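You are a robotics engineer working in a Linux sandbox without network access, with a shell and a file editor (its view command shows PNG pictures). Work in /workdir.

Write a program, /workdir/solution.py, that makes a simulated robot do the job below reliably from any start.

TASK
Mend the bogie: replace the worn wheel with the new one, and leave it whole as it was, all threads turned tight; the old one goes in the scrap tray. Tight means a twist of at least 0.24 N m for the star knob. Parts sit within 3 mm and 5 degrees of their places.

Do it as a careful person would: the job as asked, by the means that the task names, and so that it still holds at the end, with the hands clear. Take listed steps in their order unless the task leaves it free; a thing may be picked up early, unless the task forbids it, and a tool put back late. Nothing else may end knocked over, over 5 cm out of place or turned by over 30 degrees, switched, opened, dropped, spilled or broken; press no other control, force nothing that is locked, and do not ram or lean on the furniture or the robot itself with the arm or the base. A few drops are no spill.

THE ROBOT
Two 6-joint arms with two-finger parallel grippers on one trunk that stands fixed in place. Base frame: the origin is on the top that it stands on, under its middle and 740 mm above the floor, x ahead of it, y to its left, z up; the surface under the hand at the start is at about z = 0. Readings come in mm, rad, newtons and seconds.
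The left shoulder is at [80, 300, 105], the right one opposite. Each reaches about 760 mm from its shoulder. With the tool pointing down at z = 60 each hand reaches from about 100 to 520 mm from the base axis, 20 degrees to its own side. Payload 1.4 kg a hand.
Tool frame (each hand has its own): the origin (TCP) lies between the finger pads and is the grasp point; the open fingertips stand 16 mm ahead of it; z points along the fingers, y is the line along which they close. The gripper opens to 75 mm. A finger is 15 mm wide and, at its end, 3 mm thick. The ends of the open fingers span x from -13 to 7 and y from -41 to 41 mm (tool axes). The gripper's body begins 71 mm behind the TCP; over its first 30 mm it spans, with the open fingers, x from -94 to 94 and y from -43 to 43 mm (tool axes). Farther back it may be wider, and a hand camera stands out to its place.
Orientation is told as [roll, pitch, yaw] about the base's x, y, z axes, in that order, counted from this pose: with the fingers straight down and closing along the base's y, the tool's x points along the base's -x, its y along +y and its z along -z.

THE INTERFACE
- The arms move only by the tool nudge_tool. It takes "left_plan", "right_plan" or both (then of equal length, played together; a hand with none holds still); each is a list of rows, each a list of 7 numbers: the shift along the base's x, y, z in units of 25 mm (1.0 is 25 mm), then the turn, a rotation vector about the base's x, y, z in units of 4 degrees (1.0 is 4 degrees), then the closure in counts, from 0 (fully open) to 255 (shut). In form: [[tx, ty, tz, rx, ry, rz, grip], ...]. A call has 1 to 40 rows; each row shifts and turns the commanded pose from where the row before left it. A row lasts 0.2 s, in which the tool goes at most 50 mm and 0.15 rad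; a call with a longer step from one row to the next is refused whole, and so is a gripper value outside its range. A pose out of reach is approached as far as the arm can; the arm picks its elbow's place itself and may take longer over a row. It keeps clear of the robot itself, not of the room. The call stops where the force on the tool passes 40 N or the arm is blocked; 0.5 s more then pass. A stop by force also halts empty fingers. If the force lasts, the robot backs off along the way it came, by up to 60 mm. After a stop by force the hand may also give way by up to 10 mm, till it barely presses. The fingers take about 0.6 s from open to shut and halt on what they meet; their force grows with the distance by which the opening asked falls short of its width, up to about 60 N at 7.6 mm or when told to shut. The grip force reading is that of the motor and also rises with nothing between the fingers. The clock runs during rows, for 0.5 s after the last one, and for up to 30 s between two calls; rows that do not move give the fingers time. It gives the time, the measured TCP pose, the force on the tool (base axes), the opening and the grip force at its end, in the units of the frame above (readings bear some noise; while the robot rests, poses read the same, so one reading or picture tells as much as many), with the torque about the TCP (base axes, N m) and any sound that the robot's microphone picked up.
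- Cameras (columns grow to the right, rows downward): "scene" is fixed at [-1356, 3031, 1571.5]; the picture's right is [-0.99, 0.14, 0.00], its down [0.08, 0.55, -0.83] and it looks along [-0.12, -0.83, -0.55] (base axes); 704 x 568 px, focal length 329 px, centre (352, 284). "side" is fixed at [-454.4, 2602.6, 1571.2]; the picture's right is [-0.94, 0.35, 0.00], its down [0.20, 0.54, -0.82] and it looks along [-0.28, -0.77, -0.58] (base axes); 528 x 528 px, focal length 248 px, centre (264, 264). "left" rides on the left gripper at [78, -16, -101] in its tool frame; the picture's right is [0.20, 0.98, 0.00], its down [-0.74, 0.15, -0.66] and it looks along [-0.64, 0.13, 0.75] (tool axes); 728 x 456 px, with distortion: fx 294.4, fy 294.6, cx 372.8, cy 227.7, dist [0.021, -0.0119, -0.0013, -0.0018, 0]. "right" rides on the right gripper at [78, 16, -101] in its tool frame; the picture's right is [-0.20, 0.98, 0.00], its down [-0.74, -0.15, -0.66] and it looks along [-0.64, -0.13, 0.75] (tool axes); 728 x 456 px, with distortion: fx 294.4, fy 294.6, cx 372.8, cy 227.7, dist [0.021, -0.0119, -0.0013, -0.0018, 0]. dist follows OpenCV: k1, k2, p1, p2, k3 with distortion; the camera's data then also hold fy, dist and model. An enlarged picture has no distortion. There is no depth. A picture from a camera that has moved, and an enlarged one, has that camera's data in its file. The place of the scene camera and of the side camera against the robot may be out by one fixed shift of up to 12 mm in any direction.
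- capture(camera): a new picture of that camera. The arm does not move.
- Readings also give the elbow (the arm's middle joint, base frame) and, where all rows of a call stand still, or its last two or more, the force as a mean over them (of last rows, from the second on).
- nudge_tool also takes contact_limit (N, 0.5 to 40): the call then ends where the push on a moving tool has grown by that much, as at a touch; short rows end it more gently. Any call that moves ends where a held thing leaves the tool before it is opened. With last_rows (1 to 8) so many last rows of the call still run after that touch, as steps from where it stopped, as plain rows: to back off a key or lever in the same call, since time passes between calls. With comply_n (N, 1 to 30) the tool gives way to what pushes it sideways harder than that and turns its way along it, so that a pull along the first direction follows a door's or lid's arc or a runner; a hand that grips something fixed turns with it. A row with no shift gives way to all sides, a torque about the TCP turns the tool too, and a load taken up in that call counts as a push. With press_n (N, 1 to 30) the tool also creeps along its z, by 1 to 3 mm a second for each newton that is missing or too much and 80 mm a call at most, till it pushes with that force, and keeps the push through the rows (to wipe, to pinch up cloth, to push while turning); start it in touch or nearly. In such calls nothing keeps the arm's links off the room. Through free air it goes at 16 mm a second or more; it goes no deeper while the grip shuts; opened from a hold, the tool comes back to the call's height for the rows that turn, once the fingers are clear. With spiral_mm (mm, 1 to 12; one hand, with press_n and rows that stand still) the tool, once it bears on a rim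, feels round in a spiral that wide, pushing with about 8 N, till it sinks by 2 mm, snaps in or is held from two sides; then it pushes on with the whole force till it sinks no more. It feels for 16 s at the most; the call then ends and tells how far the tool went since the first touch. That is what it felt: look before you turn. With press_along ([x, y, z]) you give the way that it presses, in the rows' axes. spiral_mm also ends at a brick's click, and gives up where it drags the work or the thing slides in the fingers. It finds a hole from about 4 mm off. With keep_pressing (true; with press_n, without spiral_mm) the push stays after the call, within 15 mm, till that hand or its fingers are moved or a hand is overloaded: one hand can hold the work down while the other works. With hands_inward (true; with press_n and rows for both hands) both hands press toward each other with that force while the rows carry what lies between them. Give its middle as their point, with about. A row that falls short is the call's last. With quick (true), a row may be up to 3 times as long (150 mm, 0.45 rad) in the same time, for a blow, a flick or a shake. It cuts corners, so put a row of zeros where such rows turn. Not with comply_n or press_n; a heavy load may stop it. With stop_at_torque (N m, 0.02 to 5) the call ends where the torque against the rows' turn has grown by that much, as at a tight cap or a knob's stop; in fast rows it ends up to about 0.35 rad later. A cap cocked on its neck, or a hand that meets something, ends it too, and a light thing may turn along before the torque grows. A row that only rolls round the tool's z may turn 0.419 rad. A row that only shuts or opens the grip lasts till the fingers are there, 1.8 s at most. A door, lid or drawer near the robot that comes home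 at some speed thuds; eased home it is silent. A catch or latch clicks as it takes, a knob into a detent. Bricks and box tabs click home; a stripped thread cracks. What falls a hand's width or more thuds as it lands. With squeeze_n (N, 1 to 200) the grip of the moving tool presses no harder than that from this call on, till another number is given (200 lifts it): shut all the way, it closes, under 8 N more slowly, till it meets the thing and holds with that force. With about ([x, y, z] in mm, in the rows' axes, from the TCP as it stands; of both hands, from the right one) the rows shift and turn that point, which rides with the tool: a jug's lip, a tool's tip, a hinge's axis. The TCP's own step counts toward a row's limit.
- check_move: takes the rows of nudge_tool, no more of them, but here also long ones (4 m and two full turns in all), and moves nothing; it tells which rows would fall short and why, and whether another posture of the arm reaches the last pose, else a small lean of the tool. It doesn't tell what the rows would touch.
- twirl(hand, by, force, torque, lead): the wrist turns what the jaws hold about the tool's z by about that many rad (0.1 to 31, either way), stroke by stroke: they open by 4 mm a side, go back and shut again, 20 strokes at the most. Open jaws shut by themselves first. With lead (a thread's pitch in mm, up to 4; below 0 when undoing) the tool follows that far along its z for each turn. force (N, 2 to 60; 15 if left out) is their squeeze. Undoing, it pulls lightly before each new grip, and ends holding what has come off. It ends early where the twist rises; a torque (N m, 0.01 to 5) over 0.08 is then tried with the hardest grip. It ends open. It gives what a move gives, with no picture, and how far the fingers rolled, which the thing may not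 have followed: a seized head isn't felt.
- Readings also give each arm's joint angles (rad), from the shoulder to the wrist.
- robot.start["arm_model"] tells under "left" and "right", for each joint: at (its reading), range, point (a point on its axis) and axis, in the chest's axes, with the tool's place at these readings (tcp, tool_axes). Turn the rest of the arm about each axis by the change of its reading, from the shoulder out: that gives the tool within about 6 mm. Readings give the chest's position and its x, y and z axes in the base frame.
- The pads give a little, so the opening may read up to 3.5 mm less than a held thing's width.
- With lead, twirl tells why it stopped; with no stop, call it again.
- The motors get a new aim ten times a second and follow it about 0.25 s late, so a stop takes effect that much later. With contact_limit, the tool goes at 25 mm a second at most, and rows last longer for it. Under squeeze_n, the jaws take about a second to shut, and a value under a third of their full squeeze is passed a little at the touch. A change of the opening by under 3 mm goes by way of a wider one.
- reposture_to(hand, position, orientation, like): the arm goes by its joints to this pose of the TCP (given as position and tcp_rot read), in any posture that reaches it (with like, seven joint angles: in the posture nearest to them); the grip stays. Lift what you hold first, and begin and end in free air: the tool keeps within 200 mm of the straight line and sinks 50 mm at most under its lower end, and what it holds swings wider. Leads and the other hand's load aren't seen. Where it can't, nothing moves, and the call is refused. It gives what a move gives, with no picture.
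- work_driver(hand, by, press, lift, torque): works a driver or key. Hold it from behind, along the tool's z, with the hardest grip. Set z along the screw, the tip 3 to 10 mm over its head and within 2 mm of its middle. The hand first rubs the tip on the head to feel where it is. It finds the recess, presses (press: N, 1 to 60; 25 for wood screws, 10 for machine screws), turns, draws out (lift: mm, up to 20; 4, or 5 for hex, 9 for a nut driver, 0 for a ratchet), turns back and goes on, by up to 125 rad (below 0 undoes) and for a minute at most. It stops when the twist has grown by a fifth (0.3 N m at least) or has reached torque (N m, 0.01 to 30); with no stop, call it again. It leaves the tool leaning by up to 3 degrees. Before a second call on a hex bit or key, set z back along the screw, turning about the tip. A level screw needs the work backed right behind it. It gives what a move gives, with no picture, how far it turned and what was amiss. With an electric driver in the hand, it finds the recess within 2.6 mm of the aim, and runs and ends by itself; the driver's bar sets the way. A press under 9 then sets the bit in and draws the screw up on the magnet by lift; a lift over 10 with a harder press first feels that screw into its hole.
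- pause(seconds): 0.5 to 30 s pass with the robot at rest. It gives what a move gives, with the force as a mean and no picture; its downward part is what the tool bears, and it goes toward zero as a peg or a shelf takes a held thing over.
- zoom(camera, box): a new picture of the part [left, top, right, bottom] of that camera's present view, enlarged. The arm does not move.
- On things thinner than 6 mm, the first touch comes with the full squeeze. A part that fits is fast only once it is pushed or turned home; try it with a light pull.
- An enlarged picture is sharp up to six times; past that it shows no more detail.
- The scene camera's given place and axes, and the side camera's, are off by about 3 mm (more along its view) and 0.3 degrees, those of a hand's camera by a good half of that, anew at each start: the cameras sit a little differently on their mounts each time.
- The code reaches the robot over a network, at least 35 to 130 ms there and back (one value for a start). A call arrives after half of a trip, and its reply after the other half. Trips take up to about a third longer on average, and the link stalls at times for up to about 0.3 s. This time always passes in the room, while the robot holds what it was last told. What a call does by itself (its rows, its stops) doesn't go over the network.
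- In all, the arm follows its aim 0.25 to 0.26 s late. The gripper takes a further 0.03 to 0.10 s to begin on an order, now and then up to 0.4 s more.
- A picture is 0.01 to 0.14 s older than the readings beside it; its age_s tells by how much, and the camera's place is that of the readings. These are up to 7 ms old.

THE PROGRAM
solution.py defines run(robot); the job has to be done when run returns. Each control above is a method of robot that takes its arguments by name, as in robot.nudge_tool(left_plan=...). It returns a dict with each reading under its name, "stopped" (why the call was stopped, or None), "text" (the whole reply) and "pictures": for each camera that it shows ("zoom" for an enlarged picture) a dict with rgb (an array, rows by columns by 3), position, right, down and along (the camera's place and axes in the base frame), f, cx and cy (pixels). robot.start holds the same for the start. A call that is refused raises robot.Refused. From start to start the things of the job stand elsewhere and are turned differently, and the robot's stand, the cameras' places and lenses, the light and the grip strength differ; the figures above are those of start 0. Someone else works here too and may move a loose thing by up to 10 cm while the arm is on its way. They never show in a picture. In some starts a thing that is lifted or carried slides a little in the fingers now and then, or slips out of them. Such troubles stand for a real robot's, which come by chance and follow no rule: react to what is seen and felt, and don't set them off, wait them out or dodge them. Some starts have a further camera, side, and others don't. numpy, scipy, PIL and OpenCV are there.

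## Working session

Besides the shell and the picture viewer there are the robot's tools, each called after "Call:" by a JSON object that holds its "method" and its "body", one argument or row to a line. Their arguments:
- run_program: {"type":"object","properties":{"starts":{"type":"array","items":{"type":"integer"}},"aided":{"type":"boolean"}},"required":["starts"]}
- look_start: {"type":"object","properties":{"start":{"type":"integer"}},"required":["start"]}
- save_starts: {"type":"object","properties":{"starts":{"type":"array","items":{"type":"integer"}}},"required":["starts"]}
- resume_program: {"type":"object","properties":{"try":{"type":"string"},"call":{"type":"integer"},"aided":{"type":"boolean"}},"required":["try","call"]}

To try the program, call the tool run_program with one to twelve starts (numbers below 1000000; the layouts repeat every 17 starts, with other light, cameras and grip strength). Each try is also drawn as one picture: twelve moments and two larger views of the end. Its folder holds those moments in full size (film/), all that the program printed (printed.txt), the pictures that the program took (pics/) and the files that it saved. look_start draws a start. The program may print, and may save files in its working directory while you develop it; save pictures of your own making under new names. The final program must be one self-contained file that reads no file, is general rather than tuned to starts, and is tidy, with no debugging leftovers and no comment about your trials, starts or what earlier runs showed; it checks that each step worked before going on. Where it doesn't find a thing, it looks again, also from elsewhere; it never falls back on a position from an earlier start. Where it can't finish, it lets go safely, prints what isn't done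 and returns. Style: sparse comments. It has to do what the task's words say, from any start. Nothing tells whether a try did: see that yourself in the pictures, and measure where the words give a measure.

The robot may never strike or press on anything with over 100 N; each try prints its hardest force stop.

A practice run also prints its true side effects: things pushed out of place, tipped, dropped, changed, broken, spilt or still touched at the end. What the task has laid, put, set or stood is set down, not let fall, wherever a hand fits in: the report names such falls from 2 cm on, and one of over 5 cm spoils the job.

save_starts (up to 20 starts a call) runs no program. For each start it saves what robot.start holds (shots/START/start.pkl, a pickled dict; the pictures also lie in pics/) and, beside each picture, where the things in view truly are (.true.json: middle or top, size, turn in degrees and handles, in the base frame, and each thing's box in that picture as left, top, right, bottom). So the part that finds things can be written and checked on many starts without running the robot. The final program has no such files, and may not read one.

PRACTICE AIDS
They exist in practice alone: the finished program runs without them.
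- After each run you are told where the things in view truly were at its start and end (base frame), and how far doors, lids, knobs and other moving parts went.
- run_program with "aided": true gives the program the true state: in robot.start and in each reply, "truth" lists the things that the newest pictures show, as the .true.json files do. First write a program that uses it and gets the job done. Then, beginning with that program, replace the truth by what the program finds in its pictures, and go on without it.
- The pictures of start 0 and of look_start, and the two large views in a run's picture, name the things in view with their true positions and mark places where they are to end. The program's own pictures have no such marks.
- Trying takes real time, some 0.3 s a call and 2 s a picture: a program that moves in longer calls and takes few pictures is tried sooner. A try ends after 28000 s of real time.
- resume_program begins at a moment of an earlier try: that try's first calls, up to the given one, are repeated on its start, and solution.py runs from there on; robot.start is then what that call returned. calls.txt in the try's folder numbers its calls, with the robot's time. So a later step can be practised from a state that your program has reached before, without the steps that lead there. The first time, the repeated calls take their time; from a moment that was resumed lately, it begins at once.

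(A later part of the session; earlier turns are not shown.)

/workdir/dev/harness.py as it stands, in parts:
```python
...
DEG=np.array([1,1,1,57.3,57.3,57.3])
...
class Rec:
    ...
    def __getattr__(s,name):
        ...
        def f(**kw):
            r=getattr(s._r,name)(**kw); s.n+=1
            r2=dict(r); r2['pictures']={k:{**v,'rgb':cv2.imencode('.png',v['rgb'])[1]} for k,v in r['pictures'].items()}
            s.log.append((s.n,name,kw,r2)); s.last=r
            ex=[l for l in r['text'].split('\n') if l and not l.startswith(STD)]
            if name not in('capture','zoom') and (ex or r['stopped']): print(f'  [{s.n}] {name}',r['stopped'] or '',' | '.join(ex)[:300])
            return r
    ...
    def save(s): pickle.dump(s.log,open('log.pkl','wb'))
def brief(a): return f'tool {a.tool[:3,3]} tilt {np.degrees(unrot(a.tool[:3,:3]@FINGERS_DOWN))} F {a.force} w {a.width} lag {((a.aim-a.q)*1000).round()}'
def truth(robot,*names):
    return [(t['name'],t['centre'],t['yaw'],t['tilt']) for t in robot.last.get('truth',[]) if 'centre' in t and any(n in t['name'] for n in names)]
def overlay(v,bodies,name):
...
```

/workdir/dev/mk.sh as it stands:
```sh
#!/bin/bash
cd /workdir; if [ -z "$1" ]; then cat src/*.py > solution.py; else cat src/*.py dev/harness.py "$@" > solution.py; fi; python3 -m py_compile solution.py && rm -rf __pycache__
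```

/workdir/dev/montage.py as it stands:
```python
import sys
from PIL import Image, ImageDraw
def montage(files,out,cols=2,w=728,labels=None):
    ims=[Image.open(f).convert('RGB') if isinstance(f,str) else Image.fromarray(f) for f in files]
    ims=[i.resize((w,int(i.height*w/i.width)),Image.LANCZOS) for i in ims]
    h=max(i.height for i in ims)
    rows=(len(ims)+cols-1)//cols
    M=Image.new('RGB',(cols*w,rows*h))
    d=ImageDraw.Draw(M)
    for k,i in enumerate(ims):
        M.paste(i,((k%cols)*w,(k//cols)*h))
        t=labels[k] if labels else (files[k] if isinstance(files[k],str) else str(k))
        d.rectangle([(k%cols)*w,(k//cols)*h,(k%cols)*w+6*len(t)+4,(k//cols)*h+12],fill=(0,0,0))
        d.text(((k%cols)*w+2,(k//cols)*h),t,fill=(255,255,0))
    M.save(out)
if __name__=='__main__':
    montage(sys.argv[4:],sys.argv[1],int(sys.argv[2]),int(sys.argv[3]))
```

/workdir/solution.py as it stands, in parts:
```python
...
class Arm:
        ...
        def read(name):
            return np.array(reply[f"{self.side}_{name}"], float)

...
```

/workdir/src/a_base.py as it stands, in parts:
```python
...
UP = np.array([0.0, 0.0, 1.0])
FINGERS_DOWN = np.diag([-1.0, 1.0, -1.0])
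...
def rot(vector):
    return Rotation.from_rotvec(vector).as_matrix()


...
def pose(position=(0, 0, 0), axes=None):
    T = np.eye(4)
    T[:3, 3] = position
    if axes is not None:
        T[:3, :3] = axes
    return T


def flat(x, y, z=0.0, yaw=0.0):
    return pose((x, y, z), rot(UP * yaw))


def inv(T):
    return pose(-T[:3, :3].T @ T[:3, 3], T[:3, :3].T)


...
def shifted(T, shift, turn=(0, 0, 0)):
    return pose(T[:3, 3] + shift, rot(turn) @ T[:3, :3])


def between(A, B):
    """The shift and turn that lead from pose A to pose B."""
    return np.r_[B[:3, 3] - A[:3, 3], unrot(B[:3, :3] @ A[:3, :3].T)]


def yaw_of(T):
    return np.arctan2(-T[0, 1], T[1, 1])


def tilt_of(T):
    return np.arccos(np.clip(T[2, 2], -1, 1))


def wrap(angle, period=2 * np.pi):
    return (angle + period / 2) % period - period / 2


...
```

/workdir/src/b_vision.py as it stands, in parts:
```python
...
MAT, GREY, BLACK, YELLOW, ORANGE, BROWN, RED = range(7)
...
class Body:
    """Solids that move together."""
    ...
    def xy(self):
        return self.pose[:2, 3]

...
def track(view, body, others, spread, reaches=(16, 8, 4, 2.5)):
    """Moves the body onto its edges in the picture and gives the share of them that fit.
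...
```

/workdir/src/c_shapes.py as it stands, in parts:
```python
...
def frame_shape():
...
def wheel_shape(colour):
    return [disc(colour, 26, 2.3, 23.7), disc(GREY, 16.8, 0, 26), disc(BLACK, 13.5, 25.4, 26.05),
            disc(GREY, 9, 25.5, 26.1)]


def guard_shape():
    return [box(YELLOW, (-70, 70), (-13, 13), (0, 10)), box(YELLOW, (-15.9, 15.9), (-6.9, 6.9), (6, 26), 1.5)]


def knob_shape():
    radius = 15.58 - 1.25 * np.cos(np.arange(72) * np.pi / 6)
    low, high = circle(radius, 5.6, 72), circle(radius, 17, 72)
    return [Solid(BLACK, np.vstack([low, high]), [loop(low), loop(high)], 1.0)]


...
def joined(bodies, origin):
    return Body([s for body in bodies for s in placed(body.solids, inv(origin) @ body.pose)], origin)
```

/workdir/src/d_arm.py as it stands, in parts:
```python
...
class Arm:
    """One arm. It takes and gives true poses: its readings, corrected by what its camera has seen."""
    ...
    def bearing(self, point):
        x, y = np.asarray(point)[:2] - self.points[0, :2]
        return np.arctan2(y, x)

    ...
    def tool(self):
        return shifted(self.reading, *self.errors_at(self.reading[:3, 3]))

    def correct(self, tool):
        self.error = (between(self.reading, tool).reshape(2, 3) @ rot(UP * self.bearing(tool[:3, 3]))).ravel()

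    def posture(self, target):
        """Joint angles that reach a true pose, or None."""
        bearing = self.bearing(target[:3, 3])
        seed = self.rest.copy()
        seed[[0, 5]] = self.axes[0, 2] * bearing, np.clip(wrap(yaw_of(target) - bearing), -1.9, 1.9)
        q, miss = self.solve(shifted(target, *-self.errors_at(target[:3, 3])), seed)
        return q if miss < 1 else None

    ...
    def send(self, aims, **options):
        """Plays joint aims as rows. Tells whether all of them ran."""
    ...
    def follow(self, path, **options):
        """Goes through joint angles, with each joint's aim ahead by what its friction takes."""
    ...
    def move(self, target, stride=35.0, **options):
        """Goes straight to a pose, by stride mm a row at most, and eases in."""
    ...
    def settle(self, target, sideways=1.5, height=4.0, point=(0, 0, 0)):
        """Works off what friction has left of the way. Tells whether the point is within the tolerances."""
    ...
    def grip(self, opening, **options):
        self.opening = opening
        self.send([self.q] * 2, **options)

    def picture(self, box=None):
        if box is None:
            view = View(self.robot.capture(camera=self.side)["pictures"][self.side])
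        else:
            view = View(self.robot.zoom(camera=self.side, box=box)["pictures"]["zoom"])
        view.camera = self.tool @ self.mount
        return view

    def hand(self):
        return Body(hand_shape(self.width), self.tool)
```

View /workdir/pics/a.png

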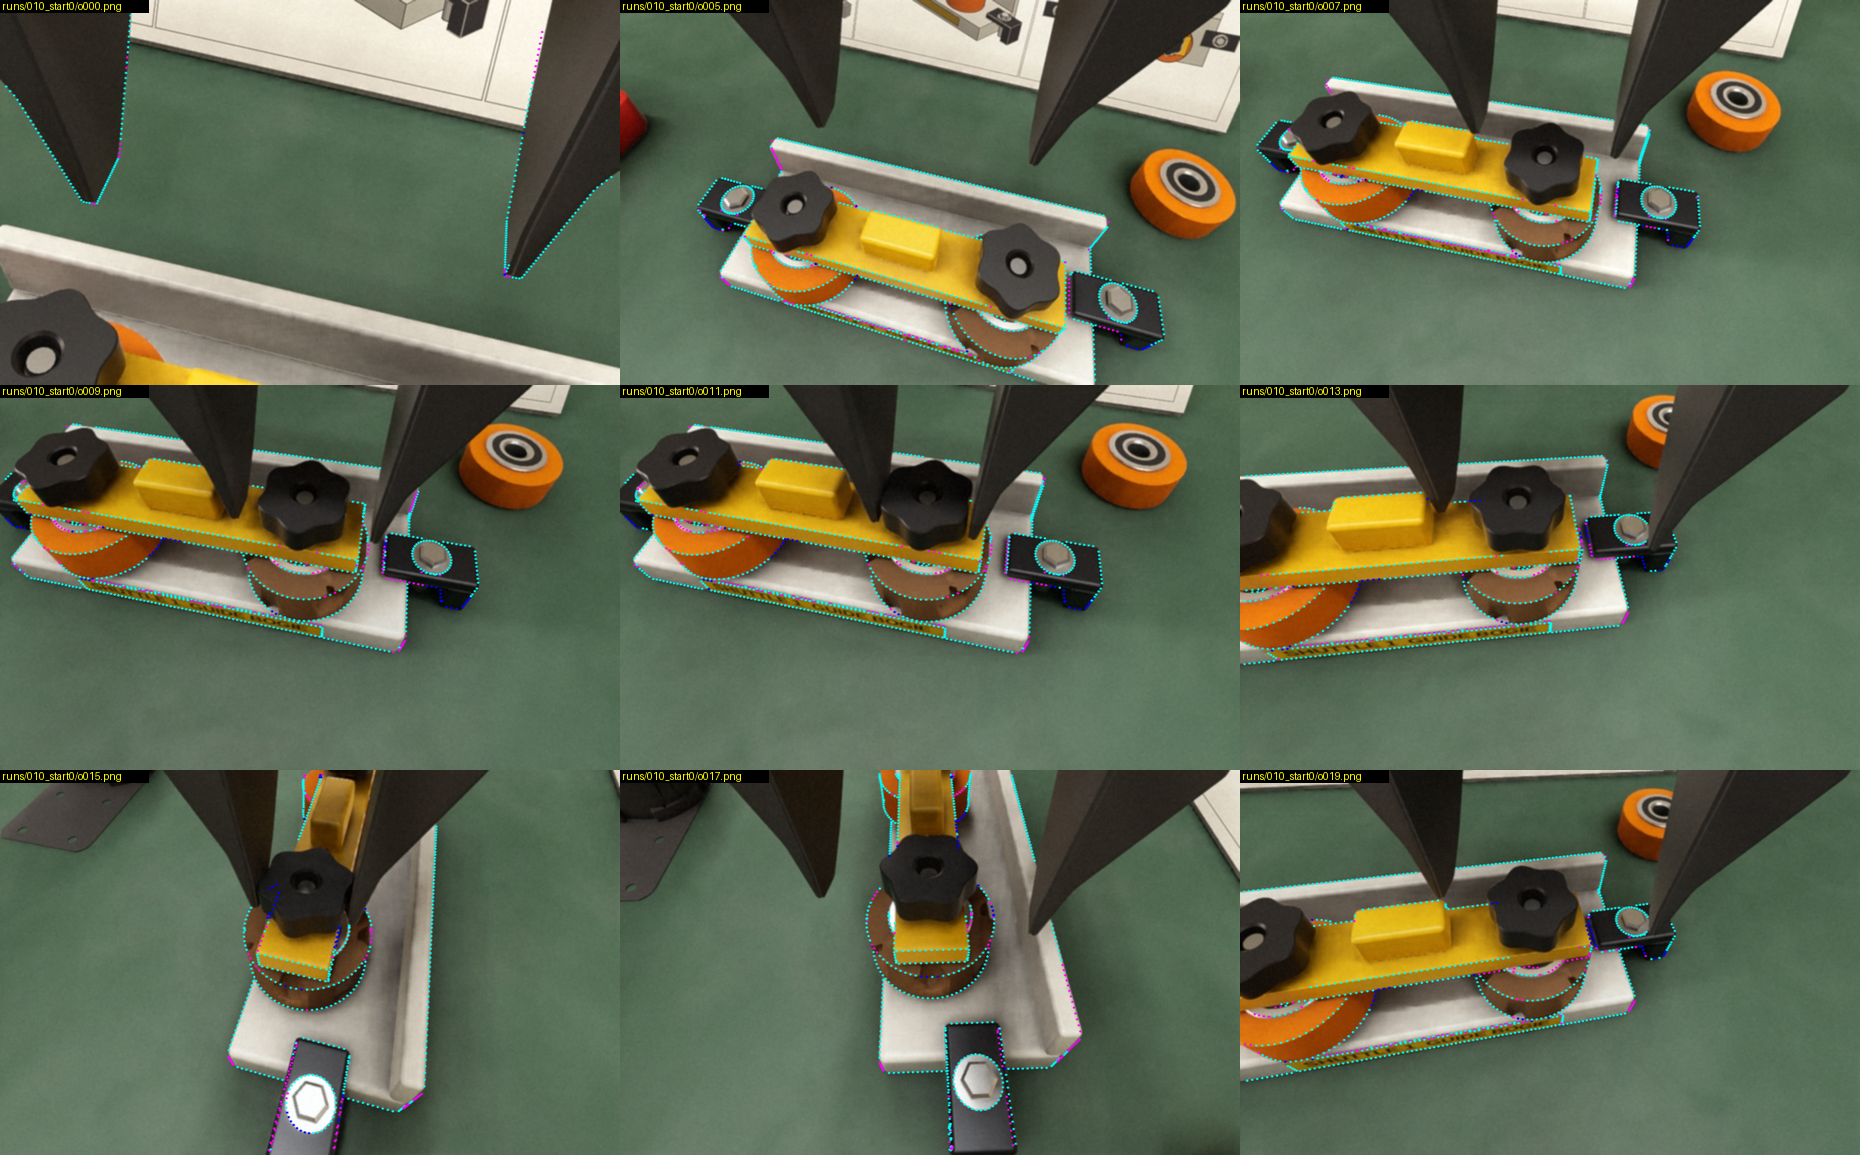

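```bash
cd /workdir && cat > dev/y0.py <<'EOF'
CLOSE=[130,0,610,300]
def down(x,y,z,yaw): return pose((x,y,z),rot(UP*yaw)@FINGERS_DOWN)
def run(robot):
    robot=Rec(robot)
    try: main(robot)
    finally: robot.save()
class S:
    def __init__(s,robot):
        s.robot=robot
        s.B=B=flat(259,200,0,-np.pi/2); s.a=a=Arm(robot,'left')
        s.fixed=[Body(frame_shape(),B),Body(wheel_shape(ORANGE),B@flat(-48,0,25)),Body(wheel_shape(BROWN),B@flat(48,0,25)),Body(guard_shape(),B@flat(0,0,52))]
        s.knobs=[Body(knob_shape(),B@flat(k*48,0,62)) for k in (1,-1)]; s.loose=list(s.knobs)
        a.move(down(290,250,140,0)); a.move(down(280,200,135,0))
        v=a.picture([250,130,490,280]); h=a.hand(); print('fingers',track(v,h,[],[1.6]*3+[.003]*3,(16,8,4,2.5)),between(a.tool,h.pose)*DEG); a.mount=inv(h.pose)@v.camera
        s.look(None,(30,20,12,6,3))
    def look(s,box=CLOSE,reaches=(16,8,4,2.5),part=None,spread=(1,1,3,.02,.02,.5)):
        a=s.a; v=a.picture(box); P=pose(a.tool[:3,3]); anc=joined(s.fixed,P)
        sh=track(v,anc,s.loose+[a.hand()],(8,8,8,.05,.05,.05),reaches)
        fix=P@inv(anc.pose); v.camera=fix@v.camera; a.correct(fix@a.tool)
        o=''
        if part is not None:
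            s2=track(v,part,[b for b in s.fixed+s.loose if b is not part]+[a.hand()],spread,(12,6,4,2.5)); o=f'part {s2:.2f} {part.pose[:3,3]} yaw {np.degrees(yaw_of(part.pose)):.1f} tilt {np.degrees(tilt_of(part.pose)):.1f}'
        print('look',s.robot.n,round(sh,2),a.error*DEG,o)
        overlay(v,[anc,part],f'o{s.robot.n:03}.png'); return v
    def dump(s):
        r=s.robot; s.robot=s.a.robot=None; pickle.dump(s,open(f's{r.n:03}.pkl','wb')); s.robot=s.a.robot=r
def load(robot,run,n):
    import glob
    s=pickle.load(open(f'/workdir/runs/{run}/s{n:03}.pkl','rb')); s.robot=s.a.robot=robot; robot.n=n; return s
def tq(robot): return robot.last['left_ft_torque'][2]
EOF
cat > dev/y2.py <<'EOF'
def main(robot):
    s=S(robot); a=s.a; K=s.knobs[0]; k=K.xy.copy()
    def at(yaw,z): return down(*k,z,yaw)@pose((2,0,0))
    az=a.bearing(k)
    for i in range(24):
        y0=az-np.pi/2; y0+=wrap(yaw_of(K.pose)+np.pi/2-y0,np.pi/3); z=K.pose[2,3]+22
        a.opening=45
        if i: a.move(shifted(a.tool,(0,0,z+20-a.tool[2,3])))
        a.move(at(y0,z+20)); s.look(part=K)
        y0+=wrap(yaw_of(K.pose)+np.pi/2-y0,np.pi/3); z=K.pose[2,3]+22
        a.move(at(y0,z),12); a.settle(at(y0,z),1.5,2.5)
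        a.grip(0); print(i,robot.last['clock'],brief(a),truth(robot,'knob')[-1][1:])
        held=inv(a.tool)@K.pose; z=a.tool[2,3]
        if i==0:
            for j in range(1,14):
                a.follow([a.posture(at(y0+.02*j,z))]) if j==1 else a.send([a.aim+[0,0,0,0,0,.02]]); print(j,round((a.aim-a.q)[5]*1000),tq(robot),round(np.degrees(yaw_of(a.tool)-y0),1))
        ys=np.linspace(y0+wrap(yaw_of(a.tool)-y0),y0+np.pi,25)[1:]
        a.follow([a.posture(at(y,z+(y-y0)/np.pi*.7)) for y in ys]); z1=a.tool[2,3]; print('  end',brief(a),tq(robot))
        a.move(shifted(a.tool,(0,0,7))); print('  pull',round(a.tool[2,3]-z1,1),a.force,a.width)
        K.pose=K.pose@flat(0,0,.7,np.pi)
        if a.tool[2,3]-z1>4.5: break
        a.grip(45)
    s.dump(); K.pose=a.tool@held; s.look(part=K,spread=(3,3,3,.05,.05,.3)); print(truth(robot,'knob'))
EOF
dev/mk.sh dev/y0.py dev/y2.py
```

```text
(no output)
```

Call:
{"method": "run_program", "body": {
  "starts": [0],
  "aided": true
}}

```text
start 0: the program crashed; ended at 262 s after 144 calls; force stops 0; side effects: shuttle knob is still touched; picture: runs/011_start0/film.png
truly, at the start (base frame, mm): scrap tray top [259.0, 480.0, 4.0], turned -90.0 degrees; leaflet middle [536.0, 202.0, 133.0], turned -93.0 degrees; scrap tray middle [259.0, 480.0, 18.0], turned -90.0 degrees
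truly, at the end (base frame, mm): wheel middle [259.0, 248.0, 38.0], turned -90.0 degrees; wheel middle [358.0, 46.0, 13.0], turned 29.0 degrees; wheel guard middle [259.0, 200.0, 65.0], turned -90.0 degrees; star knob middle [259.0, 248.0, 70.0], turned -90.0 degrees; star knob middle [261.0, 151.0, 84.0], turned -58.0 degrees; worn wheel middle [259.0, 152.0, 38.0], turned -90.0 degrees; scrap tray top [259.0, 480.0, 4.0], turned -90.0 degrees; leaflet middle [536.0, 202.0, 133.0], turned -93.0 degrees; scrap tray middle [259.0, 480.0, 18.0], turned -90.0 degrees
look 98 0.69 [ 0.79 -4.16  2.19 -1.05 -1.11  2.38] part 0.69 [260.63 152.73  68.99] yaw 76.7 tilt 2.2
9 186.3 tool [262.04 152.05  91.19] tilt [  -1.44   -0.31 -133.31] F [-0.6 -0.2  0.2] w 32.8 lag [ 2. -1.  1.  9.  5.  7.] ([259.0, 152.0, 76.0], 76.0, 0)
  end tool [258.22 152.96  92.39] tilt [ 1.87 -0.39 45.51] F [ 3.9 -4.3  2.8] w 32.8 lag [-13. -26.  30.  -4.  -5.  23.] -0.08
  pull 0.6 [ -3.6   0.2 -11.4] 32.8
look 107 0.65 [ 2.62 -2.46  3.78 -2.44  0.83  2.51] part 0.69 [261.78 152.83  70.47] yaw -103.2 tilt 1.7
10 212.3 tool [255.77 163.09 102.68] tilt [   1.25    1.4  -132.08] F [-8.1  2.7 17.2] w 0.0 lag [  0.  17.  -2. -31. -11. -12.] ([259.0, 152.0, 77.0], -130.0, 0)
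  end tool [247.44 141.03 105.38] tilt [ 5.31  5.97 44.14] F [ 0.2 -0.8 12.5] w 0.0 lag [-14. -26.  30. -30.   1.  16.] -0.06
  pull 0.7 [-4.6  2.3  1.2] 0.0
look 123 0.6 [-0.68 -4.63  3.5  -1.69  0.09  2.34] part 0.73 [261.02 153.01  71.  ] yaw 64.3 tilt 1.7
11 237.0 tool [261.47 152.41  93.3 ] tilt [  -1.33   -0.61 -145.93] F [-2.4  0.5 -0.3] w 32.8 lag [ 0. -0. -1. -9.  1.  0.] ([259.0, 152.0, 77.0], -57.0, 0)
  end tool [256.73 152.25  96.2 ] tilt [ 3.53  1.69 31.19] F [ 2.4 -1.6  3.2] w 33.0 lag [-14. -26.  30. -30. -11.  30.] -0.08
  pull 0.6 [ -5.7   2.9 -10.8] 33.0
look 139 0.7 [-1.79 -7.    0.9  -0.15 -3.06  2.15] part 0.75 [259.47 152.89  69.17] yaw -117.5 tilt 1.7
12 255.1 tool [260.24 152.28  91.4 ] tilt [  -0.96    1.49 -147.78] F [-1.8  1.   0.7] w 32.8 lag [ 0. -3.  2.  1.  3.  3.] ([259.0, 152.0, 77.0], 123.0, 0)
  end tool [254.15 151.28  93.9 ] tilt [ 0.24  0.73 30.5 ] F [ 1.9 -1.3  3.8] w 32.8 lag [ -9. -16.  21. -14.  17.  30.] -0.06
  pull 6.3 [-0.2 -0.2 -2.7] 32.8
Traceback (most recent call last):
  File "solution.py", line 636, in run
    try: main(robot)
         ~~~~^^^^^^^
  File "solution.py", line 684, in main
    s.dump(); K.pose=a.tool@held; s.look(part=K,spread=(3,3,3,.05,.05,.3)); print(truth(robot,'knob'))
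    ~~~~~~^^
  File "solution.py", line 657, in dump
    r=s.robot; s.robot=s.a.robot=None; pickle.dump(s,open(f's{r.n:03}.pkl','wb')); s.robot=s.a.robot=r
                                       ~~~~~~~~~~~^^^^^^^^^^^^^^^^^^^^^^^^^^^^^^^
_pickle.PicklingError: Can't pickle <class '<run_path>.S'>: import of module '<run_path>' failed
```

```bash
cd /workdir; head -62 runs/011_start0/printed.txt; python3 dev/montage.py pics/a.png 3 620 $(ls runs/011_start0/o*.png | sed -n '2p;3p;5p;9p;12p;14p')
```

```text
fingers 0.8723404255319149 [ 1.8   1.16  0.61  0.05  0.1  -0.02]
look 4 0.9 [ 0.65 -4.19  0.19  0.53 -2.77  3.32] 
look 6 0.68 [-1.8  -5.84  0.75  0.47 -2.96  2.46] part 0.61 [259.04 152.08  61.66] yaw -90.1 tilt 0.6
0 14.1 tool [259.36 151.87  85.55] tilt [   0.29    0.16 -120.31] F [-0.8  1.8  0.2] w 32.8 lag [-2.  0. -0.  2.  2. -1.] ([259.0, 152.0, 70.0], -90.0, 0)
1 27 -0.19 0.2
2 42 -0.23 0.4
3 48 -0.19 1.3
4 56 -0.17 2.0
5 60 -0.22 3.1
6 62 -0.17 4.2
7 62 -0.18 5.4
8 58 -0.16 6.9
9 62 -0.15 7.8
10 63 -0.13 9.0
11 65 -0.17 10.1
12 65 -0.14 11.2
13 61 -0.09 12.6
  end tool [254.93 152.81  86.15] tilt [ 0.36  0.49 57.16] F [-0.4  0.7  0.4] w 32.8 lag [ -3. -14.  15.  10.  16.  30.] -0.07
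  pull 0.6 [ -4.5   0.7 -11.8] 32.8
look 28 0.73 [-1.6  -6.37  0.44  0.49 -3.24  2.48] part 0.63 [259.03 152.23  62.32] yaw 89.0 tilt 0.7
1 42.4 tool [260.77 154.06  84.14] tilt [  -0.3     0.47 -120.43] F [-0.3  1.5  0.2] w 32.8 lag [ 2. -1. -0.  2.  2. -0.] ([259.0, 152.0, 71.0], 89.0, 0)
  end tool [252.93 150.02  84.94] tilt [ 0.18  1.35 55.91] F [-1.6  0.2 -0.3] w 32.8 lag [ -7. -18.  17.   7.  25.  30.] -0.08
  pull 0.6 [ -7.2   3.5 -11. ] 32.8
look 36 0.73 [-1.94 -6.01  0.43  0.55 -3.35  2.37] part 0.64 [259.02 152.14  62.67] yaw -92.7 tilt 1.3
2 61.4 tool [260.08 153.68  86.33] tilt [  -1.61    0.44 -122.89] F [-0.4 -0.1  0.1] w 32.8 lag [ 0. -1.  1.  1. -2.  0.] ([259.0, 152.0, 72.0], -93.0, 0)
  end tool [254.1  151.88  87.23] tilt [ 0.14  0.33 54.65] F [ 0.2  1.9 -0.4] w 32.8 lag [ -7. -11.  12.  12.  16.  30.] -0.1
  pull 0.2 [ -4.9   2.4 -11.4] 32.8
look 46 0.74 [-1.51 -6.37  0.36  0.56 -3.31  2.64] part 0.71 [259.13 152.18  63.34] yaw 86.6 tilt 2.0
3 80.6 tool [260.53 153.82  86.36] tilt [  -1.12    0.12 -123.24] F [-2.7  1.7  0.3] w 32.8 lag [ 1. -0. -0.  5. -1.  0.] ([259.0, 152.0, 72.0], 86.0, 0)
  end tool [253.52 150.85  87.66] tilt [ 0.82  0.94 53.81] F [-2.2  0.8 -1.3] w 32.8 lag [-10. -20.  22.   1.  16.  30.] -0.09
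  pull 0.3 [-4.2  2.6 -9.7] 32.8
look 56 0.74 [-2.07 -5.95  0.97  0.49 -3.29  2.53] part 0.65 [259.27 152.34  64.13] yaw -95.3 tilt 2.5
4 98.1 tool [261.84 155.55  87.57] tilt [  -0.36    0.83 -124.39] F [-3.9  1.6  0.8] w 32.8 lag [ 6. -2.  3. -5.  2.  3.] ([259.0, 152.0, 73.0], -95.0, 0)
  end tool [252.8  150.34  88.47] tilt [-0.39  1.22 51.71] F [-0.9  0.9  0.1] w 32.8 lag [ -5. -12.  10.   9.  26.  30.] -0.05
  pull 0.7 [ -5.    2.1 -11.1] 32.8
look 64 0.72 [-1.57 -6.23  0.31  0.51 -3.25  2.57] part 0.68 [259.39 152.55  64.98] yaw 82.0 tilt 3.0
5 115.1 tool [261.37 153.96  85.81] tilt [  -0.59    0.67 -127.18] F [-0.1  0.1  1.2] w 32.8 lag [ 2. -1. -1.  4.  1.  1.] ([259.0, 152.0, 74.0], 82.0, 0)
  end tool [253.14 150.22  87.31] tilt [ 0.12  0.8  49.2 ] F [-1.6  1.3  0.5] w 32.8 lag [-10. -14.  16.  -2.  20.  30.] -0.04
  pull 0.4 [-4.3  3.8 -9.2] 32.8
look 72 0.71 [-1.42 -5.75  0.88  0.25 -3.08  2.43] part 0.71 [259.55 152.79  65.89] yaw -99.7 tilt 2.9
6 132.2 tool [261.77 154.27  88.78] tilt [  -0.34    0.31 -128.97] F [-0.9  1.7  0. ] w 32.8 lag [ 2. -1.  1.  4. -1.  5.] ([259.0, 152.0, 74.0], -100.0, 0)
  end tool [253.65 150.9   90.08] tilt [ 0.09  1.01 47.8 ] F [0.2 1.3 0.6] w 32.8 lag [ -7. -16.  17.   2.  22.  30.] -0.07
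  pull 0.7 [ -6.5   2.7 -13.3] 32.8
look 80 0.71 [-1.3  -5.82  1.28  0.16 -3.2   2.44] part 0.72 [259.58 152.9   66.66] yaw 78.9 tilt 2.8
7 150.1 tool [261.01 153.36  89.58] tilt [  -1.25    0.3  -131.  ] F [-2.   0.   1.3] w 32.8 lag [-1. -0. -1.  6. -1.  0.] ([259.0, 152.0, 75.0], 79.0, 0)
  end tool [254.83 151.65  90.98] tilt [ 0.12  0.95 46.67] F [-1.7  2.3  0.1] w 32.8 lag [ -4. -17.  18.  -2.  21.  30.] -0.06
  pull 0.6 [ -5.5   3.2 -12.7] 32.8
look 89 0.7 [-1.4  -5.63  1.07  0.16 -2.91  2.51] part 0.71 [259.7  152.88  67.35] yaw -102.3 tilt 2.8
8 168.2 tool [261.13 153.58  89.47] tilt [  -0.62    0.21 -132.23] F [ 0.3  1.2 -0.1] w 32.8 lag [-0.  1. -0.  2. -0.  2.] ([259.0, 152.0, 75.0], -103.0, 0)
  end tool [254.25 151.38  90.77] tilt [-0.15  1.05 45.01] F [-0.9  1.8  0.3] w 32.8 lag [ -4. -16.  16.  -2.  24.  30.] -0.09
  pull 0.7 [ -3.2   2.9 -10.2] 32.8
look 98 0.69 [ 0.79 -4.16  2.19 -1.05 -1.11  2.38] part 0.69 [260.63 152.73  68.99] yaw 76.7 tilt 2.2
9 186.3 tool [262.04 152.05  91.19] tilt [  -1.44   -0.31 -133.31] F [-0.6 -0.2  0.2] w 32.8 lag [ 2. -1.  1.  9.  5.  7.] ([259.0, 152.0, 76.0], 76.0, 0)
  end tool [258.22 152.96  92.39] tilt [ 1.87 -0.39 45.51] F [ 3.9 -4.3  2.8] w 32.8 lag [-13. -26.  30.  -4.  -5.  23.] -0.08
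  pull 0.6 [ -3.6   0.2 -11.4] 32.8
look 107 0.65 [ 2.62 -2.46  3.78 -2.44  0.83  2.51] part 0.69 [261.78 152.83  70.47] yaw -103.2 tilt 1.7
10 212.3 tool [255.77 163.09 102.68] tilt [   1.25    1.4  -132.08] F [-8.1  2.7 17.2] w 0.0 lag [  0.  17.  -2. -31. -11. -12.] ([259.0, 152.0, 77.0], -130.0, 0)
  end tool [247.44 141.03 105.38] tilt [ 5.31  5.97 44.14] F [ 0.2 -0.8 12.5] w 0.0 lag [-14. -26.  30. -30.   1.  16.] -0.06
  pull 0.7 [-4.6  2.3  1.2] 0.0
look 123 0.6 [-0.68 -4.63  3.5  -1.69  0.09  2.34] part 0.73 [261.02 153.01  71.  ] yaw 64.3 tilt 1.7
11 237.0 tool [261.47 152.41  93.3 ] tilt [  -1.33   -0.61 -145.93] F [-2.4  0.5 -0.3] w 32.8 lag [ 0. -0. -1. -9.  1.  0.] ([259.0, 152.0, 77.0], -57.0, 0)
  end tool [256.73 152.25  96.2 ] tilt [ 3.53  1.69 31.19] F [ 2.4 -1.6  3.2] w 33.0 lag [-14. -26.  30. -30. -11.  30.] -0.08
```

View /workdir/pics/a.png

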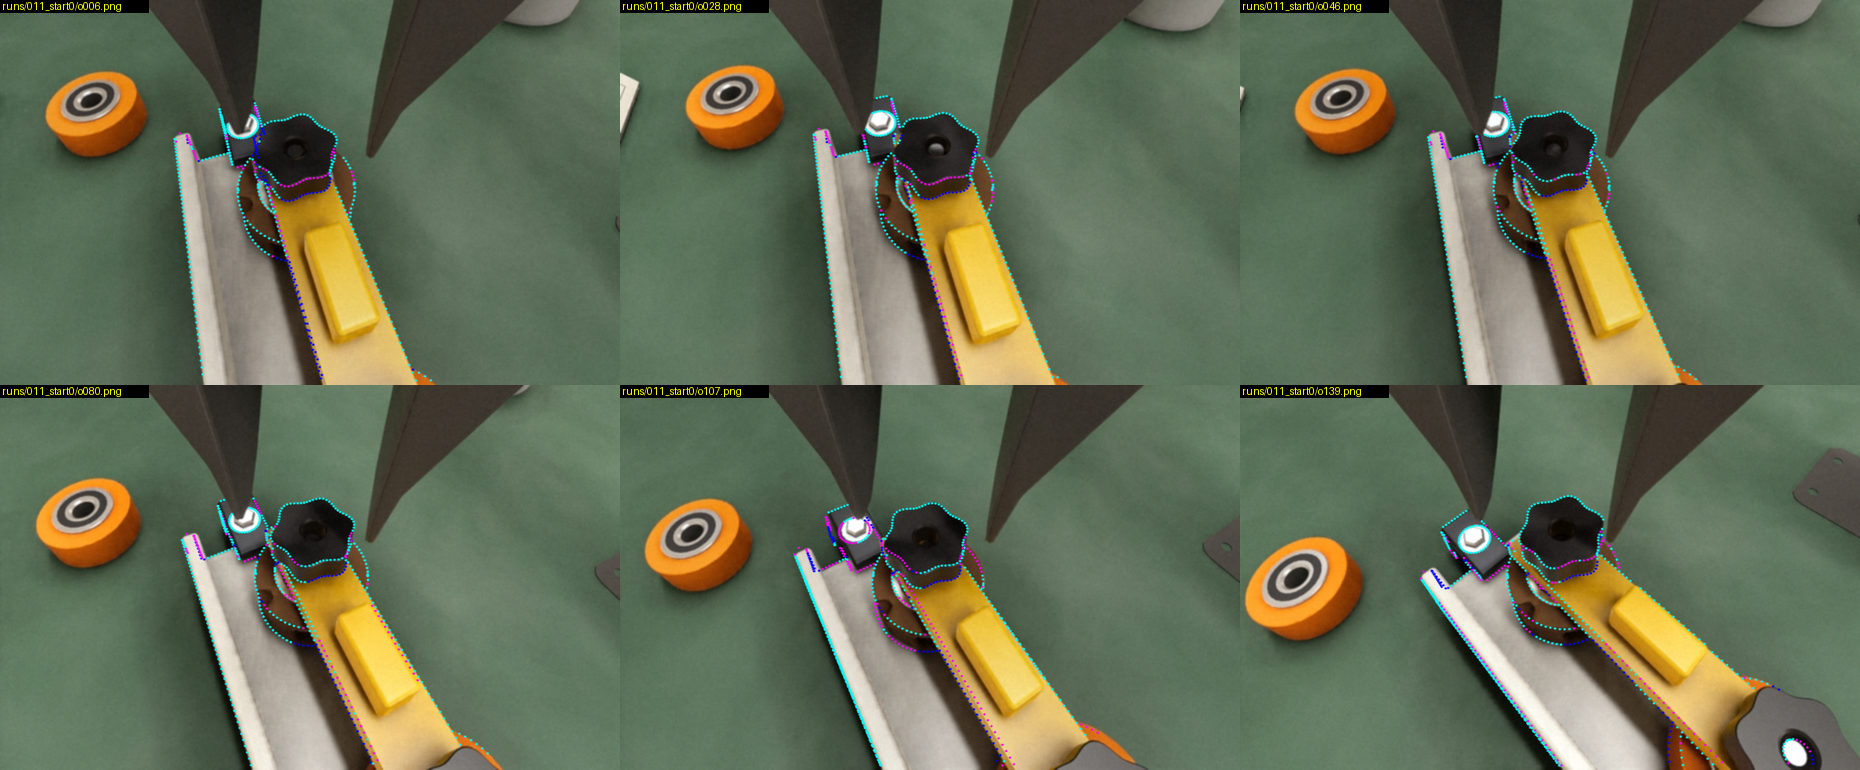

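```bash
cd /workdir && python3 - <<'EOF'
s=open('dev/harness.py').read()
s=s.replace("r=getattr(s._r,name)(**kw); s.n+=1","t0=time.time(); r=getattr(s._r,name)(**kw); s.n+=1; r['real']=time.time()-t0")
s+='''
class _P(pickle.Pickler):
    def persistent_id(s,o):
        if isinstance(o,Rec): return 'robot'
        if (isinstance(o,type) or callable(o) and hasattr(o,'__code__')) and globals().get(getattr(o,'__name__',''))is o and o.__module__==__name__: return o.__name__
class _U(pickle.Unpickler):
    def persistent_load(s,n): return s.robot if n=='robot' else globals()[n]
def dump(robot,obj):
    with open(f's{robot.n:03}.pkl','wb') as f: _P(f).dump(obj)
def load(robot,run,n):
    u=_U(open(f'/workdir/runs/{run}/s{n:03}.pkl','rb')); u.robot=robot; robot.n=n; return u.load()
'''
open('dev/harness.py','w').write(s)
s=open('dev/y0.py').read()
s=s[:s.index("    def dump(s):")]+s[s.index("def tq("):]
open('dev/y0.py','w').write(s)
EOF
cat > dev/y3.py <<'EOF'
def main(robot):
    s=S(robot); a=s.a; rng=np.random.default_rng(1); D=[]
    spins=np.r_[np.linspace(0,1.9,8),np.linspace(1.9,-1.9,16),np.linspace(-1.9,0,8)]
    for sp in spins:
        for _ in range(100):
            p=np.array([259,200])+rng.uniform(-1,1,2)*(60,90); yaw=a.bearing(p)+sp+rng.normal()*.2
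            p=p+20*np.array([np.cos(yaw),np.sin(yaw)])*-1
            T=down(*p,rng.uniform(108,140),yaw)
            if a.posture(T) is not None: break
        q0=a.q.copy(); a.move(T); s.look(None,(20,12,6,3,2))
        D.append((a.q.copy(),a.aim.copy(),a.reading,a.tool,q0))
    pickle.dump((D,robot.start['arm_model']),open('D.pkl','wb'))
EOF
dev/mk.sh dev/y0.py dev/y3.py
```

```text
(no output)
```

Call:
{"method": "run_program", "body": {
  "starts": [0,17,34,51],
  "aided": true
}}

```text
start 0: the program ran to its end; ended at 76 s after 68 calls; force stops 0; side effects: none; picture: runs/012_start0/film.png
truly, at the start (base frame, mm): scrap tray top [259.0, 480.0, 4.0], turned -90.0 degrees; leaflet middle [536.0, 202.0, 133.0], turned -93.0 degrees; scrap tray middle [259.0, 480.0, 18.0], turned -90.0 degrees
truly, at the end (base frame, mm): wheel middle [259.0, 248.0, 38.0], turned -90.0 degrees; wheel middle [358.0, 46.0, 13.0], turned 29.0 degrees; wheel guard middle [259.0, 200.0, 65.0], turned -90.0 degrees; star knob middle [259.0, 248.0, 70.0], turned -90.0 degrees; star knob middle [259.0, 152.0, 70.0], turned -90.0 degrees; worn wheel middle [259.0, 152.0, 38.0], turned -90.0 degrees; scrap tray top [259.0, 480.0, 4.0], turned -90.0 degrees; leaflet middle [536.0, 202.0, 133.0], turned -93.0 degrees; scrap tray middle [259.0, 480.0, 18.0], turned -90.0 degrees
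fingers 0.8776595744680851 [ 1.79  1.16  0.62  0.05  0.1  -0.02]
look 4 0.88 [ 1.53 -4.24 -0.11  0.54 -2.84  3.15] 
look 6 0.86 [-0.18 -0.85 -0.15  0.66 -2.9   2.2 ] 
look 8 0.76 [ 0.44 -5.22 -0.69  0.86 -2.49  2.76] 
look 10 0.87 [ 2.61 -6.89 -0.45  0.54 -2.73  2.83] 
look 12 0.83 [ 1.76 -2.01 -0.23  0.81 -2.86  2.46] 
look 14 0.73 [ 2.37 -4.38  0.3   1.15 -2.18  2.96] 
look 16 0.91 [ 1.69 -3.33  1.14  1.02 -3.03  2.56] 
look 18 0.78 [ 1.44 -0.08  0.18  1.12 -2.95  2.23] 
look 20 0.82 [ 1.38  4.26  1.2   1.11 -2.92  2.43] 
look 22 0.85 [ 2.25 -0.87  1.12  0.97 -2.58  2.41] 
look 24 0.8 [ 0.91  1.47  0.61  0.66 -2.71  2.3 ] 
look 26 0.92 [ 1.3  -0.93  0.44  1.07 -2.74  2.73] 
look 28 0.93 [ 1.72 -0.24  0.34  1.23 -2.78  2.44] 
look 30 0.73 [ 0.53 -0.49 -0.41  1.04 -2.6   2.48] 
look 32 0.78 [ 1.12 -1.07 -0.02  0.7  -2.62  2.24] 
look 34 0.79 [ 2.7  -7.7  -0.07  0.45 -2.68  2.7 ] 
look 36 0.91 [ 0.4  -6.53 -0.85  0.43 -2.98  2.08] 
look 38 0.89 [-0.92 -1.11  0.08  0.63 -2.8   2.35] 
look 40 0.93 [-1.29 -3.85 -0.59  0.66 -2.68  2.76] 
look 42 0.85 [-0.69 -1.65  2.1   0.26 -2.56  2.25] 
look 44 0.87 [-1.81 -6.29 -0.45  0.34 -2.61  2.68] 
look 46 0.84 [-1.55 -6.57  0.01  0.28 -2.87  2.59] 
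look 48 0.95 [-2.15 -5.95  0.4   0.35 -3.08  2.74] 
look 50 0.79 [-0.46 -7.5  -0.12  0.07 -2.71  2.88] 
look 52 0.86 [-3.06 -3.95  2.03 -0.1  -3.14  2.33] 
look 54 0.81 [-2.22 -4.39  1.96 -0.19 -2.41  2.55] 
look 56 0.76 [-2.59 -3.98  1.27  0.03 -2.76  2.95] 
look 58 0.82 [-3.08 -4.17  0.8   0.12 -2.72  3.07] 
look 60 0.88 [-2.23 -3.35  0.71  0.09 -2.91  2.68] 
look 62 0.92 [-1.18 -5.79 -0.48  0.32 -2.8   2.96] 
look 64 0.89 [-2.71 -2.68  0.86  0.76 -2.83  2.7 ] 
look 66 0.91 [-1.47 -5.22 -0.29  0.51 -2.6   2.96] 
look 68 0.81 [ 0.51 -7.1  -0.63  0.49 -2.56  3.06]

start 17: the program ran to its end; ended at 72 s after 68 calls; force stops 0; side effects: none; picture: runs/012_start17/film.png
truly, at the start (base frame, mm): leaflet middle [536.0, 202.0, 133.0], turned -93.0 degrees; scrap tray middle [259.0, 480.0, 18.0], turned -90.0 degrees
truly, at the end (base frame, mm): wheel middle [259.0, 248.0, 38.0], turned -90.0 degrees; wheel middle [358.0, 46.0, 13.0], turned 29.0 degrees; wheel guard middle [259.0, 200.0, 65.0], turned -90.0 degrees; star knob middle [259.0, 248.0, 70.0], turned -90.0 degrees; star knob middle [259.0, 152.0, 70.0], turned -90.0 degrees; worn wheel middle [259.0, 152.0, 38.0], turned -90.0 degrees; leaflet middle [536.0, 202.0, 133.0], turned -93.0 degrees; scrap tray middle [259.0, 480.0, 18.0], turned -90.0 degrees
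fingers 0.8877005347593583 [ 0.83 -0.52  1.05 -0.01  0.03  0.05]
look 4 0.87 [ 0.55 -3.33 -0.65  0.48 -2.29  2.85] 
look 6 0.89 [ 0.64 -1.15  0.31  0.66 -2.53  2.34] 
look 8 0.77 [ 0.77 -5.5  -0.24  0.66 -2.18  2.74] 
look 10 0.86 [ 2.36 -7.05 -0.36  0.35 -2.57  2.65] 
look 12 0.82 [ 1.36 -1.75  0.03  0.59 -2.63  2.35] 
look 14 0.74 [ 2.43 -4.54  0.96  0.91 -1.97  2.95] 
look 16 0.88 [ 1.94 -3.14  0.75  0.76 -3.08  2.51] 
look 18 0.85 [ 0.67 -0.17 -0.14  0.93 -2.9   2.17] 
look 20 0.83 [ 1.16  3.89  0.67  1.05 -2.92  2.13] 
look 22 0.88 [ 2.34 -1.09  1.23  0.9  -2.5   2.34] 
look 24 0.78 [ 0.75  0.8   0.65  0.52 -2.98  2.26] 
look 26 0.92 [ 1.37 -1.16  0.72  0.83 -2.86  2.75] 
look 28 0.93 [ 1.61  0.02  0.83  0.83 -2.59  2.28] 
look 30 0.77 [ 0.72 -0.18 -0.16  0.94 -2.42  2.48] 
look 32 0.82 [ 1.44 -0.74 -0.33  0.51 -2.43  2.18] 
look 34 0.78 [ 3.37 -7.86 -0.19  0.31 -2.28  2.72] 
look 36 0.91 [-0.05 -6.3  -0.91  0.4  -2.63  2.17] 
look 38 0.89 [-1.08 -0.98 -0.07  0.55 -2.49  2.5 ] 
look 40 0.67 [-1.2  -4.61 -0.43  0.37 -2.32  2.74] 
look 42 0.82 [-0.71 -1.84  2.    0.6  -2.19  2.36] 
look 44 0.89 [-1.52 -5.28  0.18  0.57 -2.54  2.65] 
look 46 0.8 [-1.9  -6.64 -0.13  0.51 -2.82  2.74] 
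look 48 0.92 [-2.2  -6.36  0.54  0.32 -3.03  2.48] 
look 50 0.74 [-0.66 -7.65 -1.12  0.35 -2.91  2.94] 
look 52 0.86 [-2.9  -4.14  2.3   0.26 -3.38  2.27] 
look 54 0.72 [-2.46 -4.52  1.82  0.3  -2.57  2.33] 
look 56 0.71 [-2.89 -3.44  1.33  0.16 -2.7   2.75] 
look 58 0.78 [-3.26 -4.34  1.01  0.26 -2.81  2.96] 
look 60 0.88 [-1.99 -3.17  1.18  0.26 -2.57  2.47] 
look 62 0.91 [-1.09 -6.02 -0.14  0.29 -2.6   2.81] 
look 64 0.85 [-2.37 -3.11  1.03  0.89 -2.57  2.56] 
look 66 0.91 [-1.28 -5.21 -0.06  0.55 -2.39  2.88] 
look 68 0.8 [ 0.81 -7.   -0.52  0.39 -2.36  2.9 ]

start 34: the program ran to its end; ended at 75 s after 68 calls; force stops 0; side effects: none; picture: runs/012_start34/film.png
truly, at the start (base frame, mm): scrap tray top [259.0, 480.0, 4.0], turned -90.0 degrees; leaflet middle [536.0, 202.0, 133.0], turned -93.0 degrees; scrap tray middle [259.0, 480.0, 18.0], turned -90.0 degrees
truly, at the end (base frame, mm): wheel middle [259.0, 248.0, 38.0], turned -90.0 degrees; wheel middle [358.0, 46.0, 13.0], turned 29.0 degrees; wheel guard middle [259.0, 200.0, 65.0], turned -90.0 degrees; star knob middle [259.0, 248.0, 70.0], turned -90.0 degrees; star knob middle [259.0, 152.0, 70.0], turned -90.0 degrees; worn wheel middle [259.0, 152.0, 38.0], turned -90.0 degrees; scrap tray top [259.0, 480.0, 4.0], turned -90.0 degrees; leaflet middle [536.0, 202.0, 133.0], turned -93.0 degrees; scrap tray middle [259.0, 480.0, 18.0], turned -90.0 degrees
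fingers 0.8947368421052632 [ 0.02 -0.52 -1.14 -0.    0.06  0.03]
look 4 0.87 [ 0.53 -3.6   0.22  0.41 -2.4   3.2 ] 
look 6 0.89 [ 0.21 -1.08  0.58  0.82 -2.49  2.1 ] 
look 8 0.73 [ 0.92 -5.05  0.36  0.49 -2.18  2.65] 
look 10 0.84 [ 2.59 -6.76 -0.41  0.44 -2.42  2.92] 
look 12 0.82 [ 1.5  -1.54  0.04  0.7  -2.54  2.48] 
look 14 0.74 [ 2.62 -4.86  1.56  0.82 -1.84  3.02] 
look 16 0.89 [ 2.1  -3.49  1.48  0.79 -3.09  2.69] 
look 18 0.82 [ 1.17  0.05 -0.07  0.91 -3.02  2.41] 
look 20 0.82 [ 1.29  3.81  1.01  1.04 -2.89  2.28] 
look 22 0.86 [ 2.08 -0.95  0.98  0.79 -2.44  2.38] 
look 24 0.71 [ 0.57  0.68  0.46  0.69 -3.05  2.41] 
look 26 0.89 [ 1.18 -0.99  0.49  0.87 -2.65  2.68] 
look 28 0.92 [ 1.94 -0.12  1.09  0.74 -2.44  2.28] 
look 30 0.74 [ 0.75 -0.12 -0.12  0.8  -2.36  2.45] 
look 32 0.76 [ 1.12 -1.22 -0.43  0.74 -2.65  2.39] 
look 34 0.77 [ 2.91 -7.27 -0.01  0.41 -2.48  2.67] 
look 36 0.88 [-0.39 -6.69 -0.86  0.38 -2.48  2.16] 
look 38 0.84 [-0.66 -1.21  0.4   0.63 -2.46  2.37] 
look 40 0.85 [-1.27 -4.1  -0.64  0.64 -2.58  2.71] 
look 42 0.79 [-1.03 -1.49  2.27  0.85 -2.37  2.21] 
look 44 0.85 [-1.95 -5.63 -0.25  0.4  -2.54  2.68] 
look 46 0.83 [-1.95 -6.62  0.21  0.55 -2.98  2.61] 
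look 48 0.88 [-1.79 -5.6   0.72  0.55 -3.1   2.52] 
look 50 0.76 [-1.04 -7.03 -0.6   0.18 -3.    2.82] 
look 52 0.81 [-2.79 -3.84  1.75 -0.   -3.24  2.12] 
look 54 0.83 [-2.98 -3.23  1.06  0.13 -2.75  2.9 ] 
look 56 0.74 [-3.28 -3.65  1.    0.22 -2.81  2.95] 
look 58 0.82 [-3.   -3.99  1.14  0.29 -2.8   3.01] 
look 60 0.87 [-2.03 -3.16  0.94  0.4  -2.52  2.6 ] 
look 62 0.92 [-1.57 -5.92 -0.19  0.35 -2.58  2.97] 
look 64 0.87 [-2.69 -3.52  0.69  0.75 -2.7   2.74] 
look 66 0.89 [-1.3  -5.57 -0.11  0.59 -2.28  3.13] 
look 68 0.83 [ 0.84 -7.04 -0.52  0.44 -2.31  3.04]

start 51: the program ran to its end; ended at 71 s after 68 calls; force stops 0; side effects: none; picture: runs/012_start51/film.png
truly, at the start (base frame, mm): scrap tray top [259.0, 480.0, 4.0], turned -90.0 degrees; leaflet middle [536.0, 202.0, 133.0], turned -93.0 degrees; scrap tray middle [259.0, 480.0, 18.0], turned -90.0 degrees
truly, at the end (base frame, mm): wheel middle [259.0, 248.0, 38.0], turned -90.0 degrees; wheel middle [358.0, 46.0, 13.0], turned 29.0 degrees; wheel guard middle [259.0, 200.0, 65.0], turned -90.0 degrees; star knob middle [259.0, 248.0, 70.0], turned -90.0 degrees; star knob middle [259.0, 152.0, 70.0], turned -90.0 degrees; worn wheel middle [259.0, 152.0, 38.0], turned -90.0 degrees; scrap tray top [259.0, 480.0, 4.0], turned -90.0 degrees; leaflet middle [536.0, 202.0, 133.0], turned -93.0 degrees; scrap tray middle [259.0, 480.0, 18.0], turned -90.0 degrees
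fingers 0.8924731182795699 [-2.27 -0.87  0.9   0.04  0.07 -0.  ]
look 4 0.87 [ 0.79 -3.56  0.24  0.57 -2.55  3.05] 
look 6 0.85 [ 0.23 -1.36  0.38  0.7  -2.62  2.45] 
look 8 0.7 [ 0.17 -5.16  0.44  0.44 -2.36  2.56] 
look 10 0.85 [ 2.11 -7.01  0.07  0.36 -2.7   2.63] 
look 12 0.79 [ 1.37 -1.84  0.06  0.66 -2.75  2.46] 
look 14 0.71 [ 2.26 -5.33  1.55  1.02 -1.72  3.03] 
look 16 0.89 [ 2.31 -3.35  1.3   0.83 -2.92  2.41] 
look 18 0.85 [ 0.75 -0.66  0.59  1.12 -3.01  2.06] 
look 20 0.83 [ 1.07  3.87  1.32  1.01 -2.84  2.18] 
look 22 0.83 [ 1.93 -1.08  0.91  0.94 -2.61  2.48] 
look 24 0.78 [ 0.83  1.22  0.82  0.68 -2.9   2.34] 
look 26 0.93 [ 2.03 -0.91  0.79  0.97 -2.74  2.76] 
look 28 0.88 [ 1.58  0.54  1.68  0.6  -2.58  2.11] 
look 30 0.7 [ 0.72 -0.32 -0.24  0.93 -2.35  2.46] 
look 32 0.8 [ 1.1  -0.89 -0.21  0.68 -2.69  2.34] 
look 34 0.75 [ 3.   -7.83 -0.01  0.37 -2.63  2.66] 
look 36 0.92 [ 0.24 -6.72 -1.18  0.4  -2.59  2.25] 
look 38 0.88 [-0.81 -0.78  0.49  0.62 -2.45  2.41] 
look 40 0.76 [-1.21 -4.32 -0.31  0.64 -2.67  2.76] 
look 42 0.81 [-1.34 -1.42  2.39  0.63 -2.66  2.34] 
look 44 0.9 [-1.84 -5.76 -0.08  0.49 -2.56  2.66] 
look 46 0.82 [-1.84 -6.6  -0.03  0.52 -2.97  2.78] 
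look 48 0.93 [-1.84 -5.75  0.89  0.32 -2.91  2.68] 
look 50 0.77 [-0.82 -6.77 -0.13  0.11 -2.88  3.08] 
look 52 0.87 [-2.75 -4.14  2.4   0.01 -3.1   2.4 ] 
look 54 0.84 [-2.9  -4.23  1.23 -0.12 -2.65  2.52] 
look 56 0.8 [-2.94 -3.58  1.34  0.08 -2.71  2.78] 
look 58 0.78 [-2.75 -3.35  1.44  0.45 -2.72  2.87] 
look 60 0.87 [-2.22 -3.25  1.44  0.27 -2.63  2.62] 
look 62 0.9 [-1.25 -6.17  0.03  0.28 -2.79  2.82] 
look 64 0.87 [-2.7  -2.12  1.09  0.71 -2.81  2.61] 
look 66 0.88 [-1.39 -5.81 -0.13  0.57 -2.4   2.86] 
look 68 0.79 [ 0.83 -7.19 -0.47  0.42 -2.51  2.81]
```

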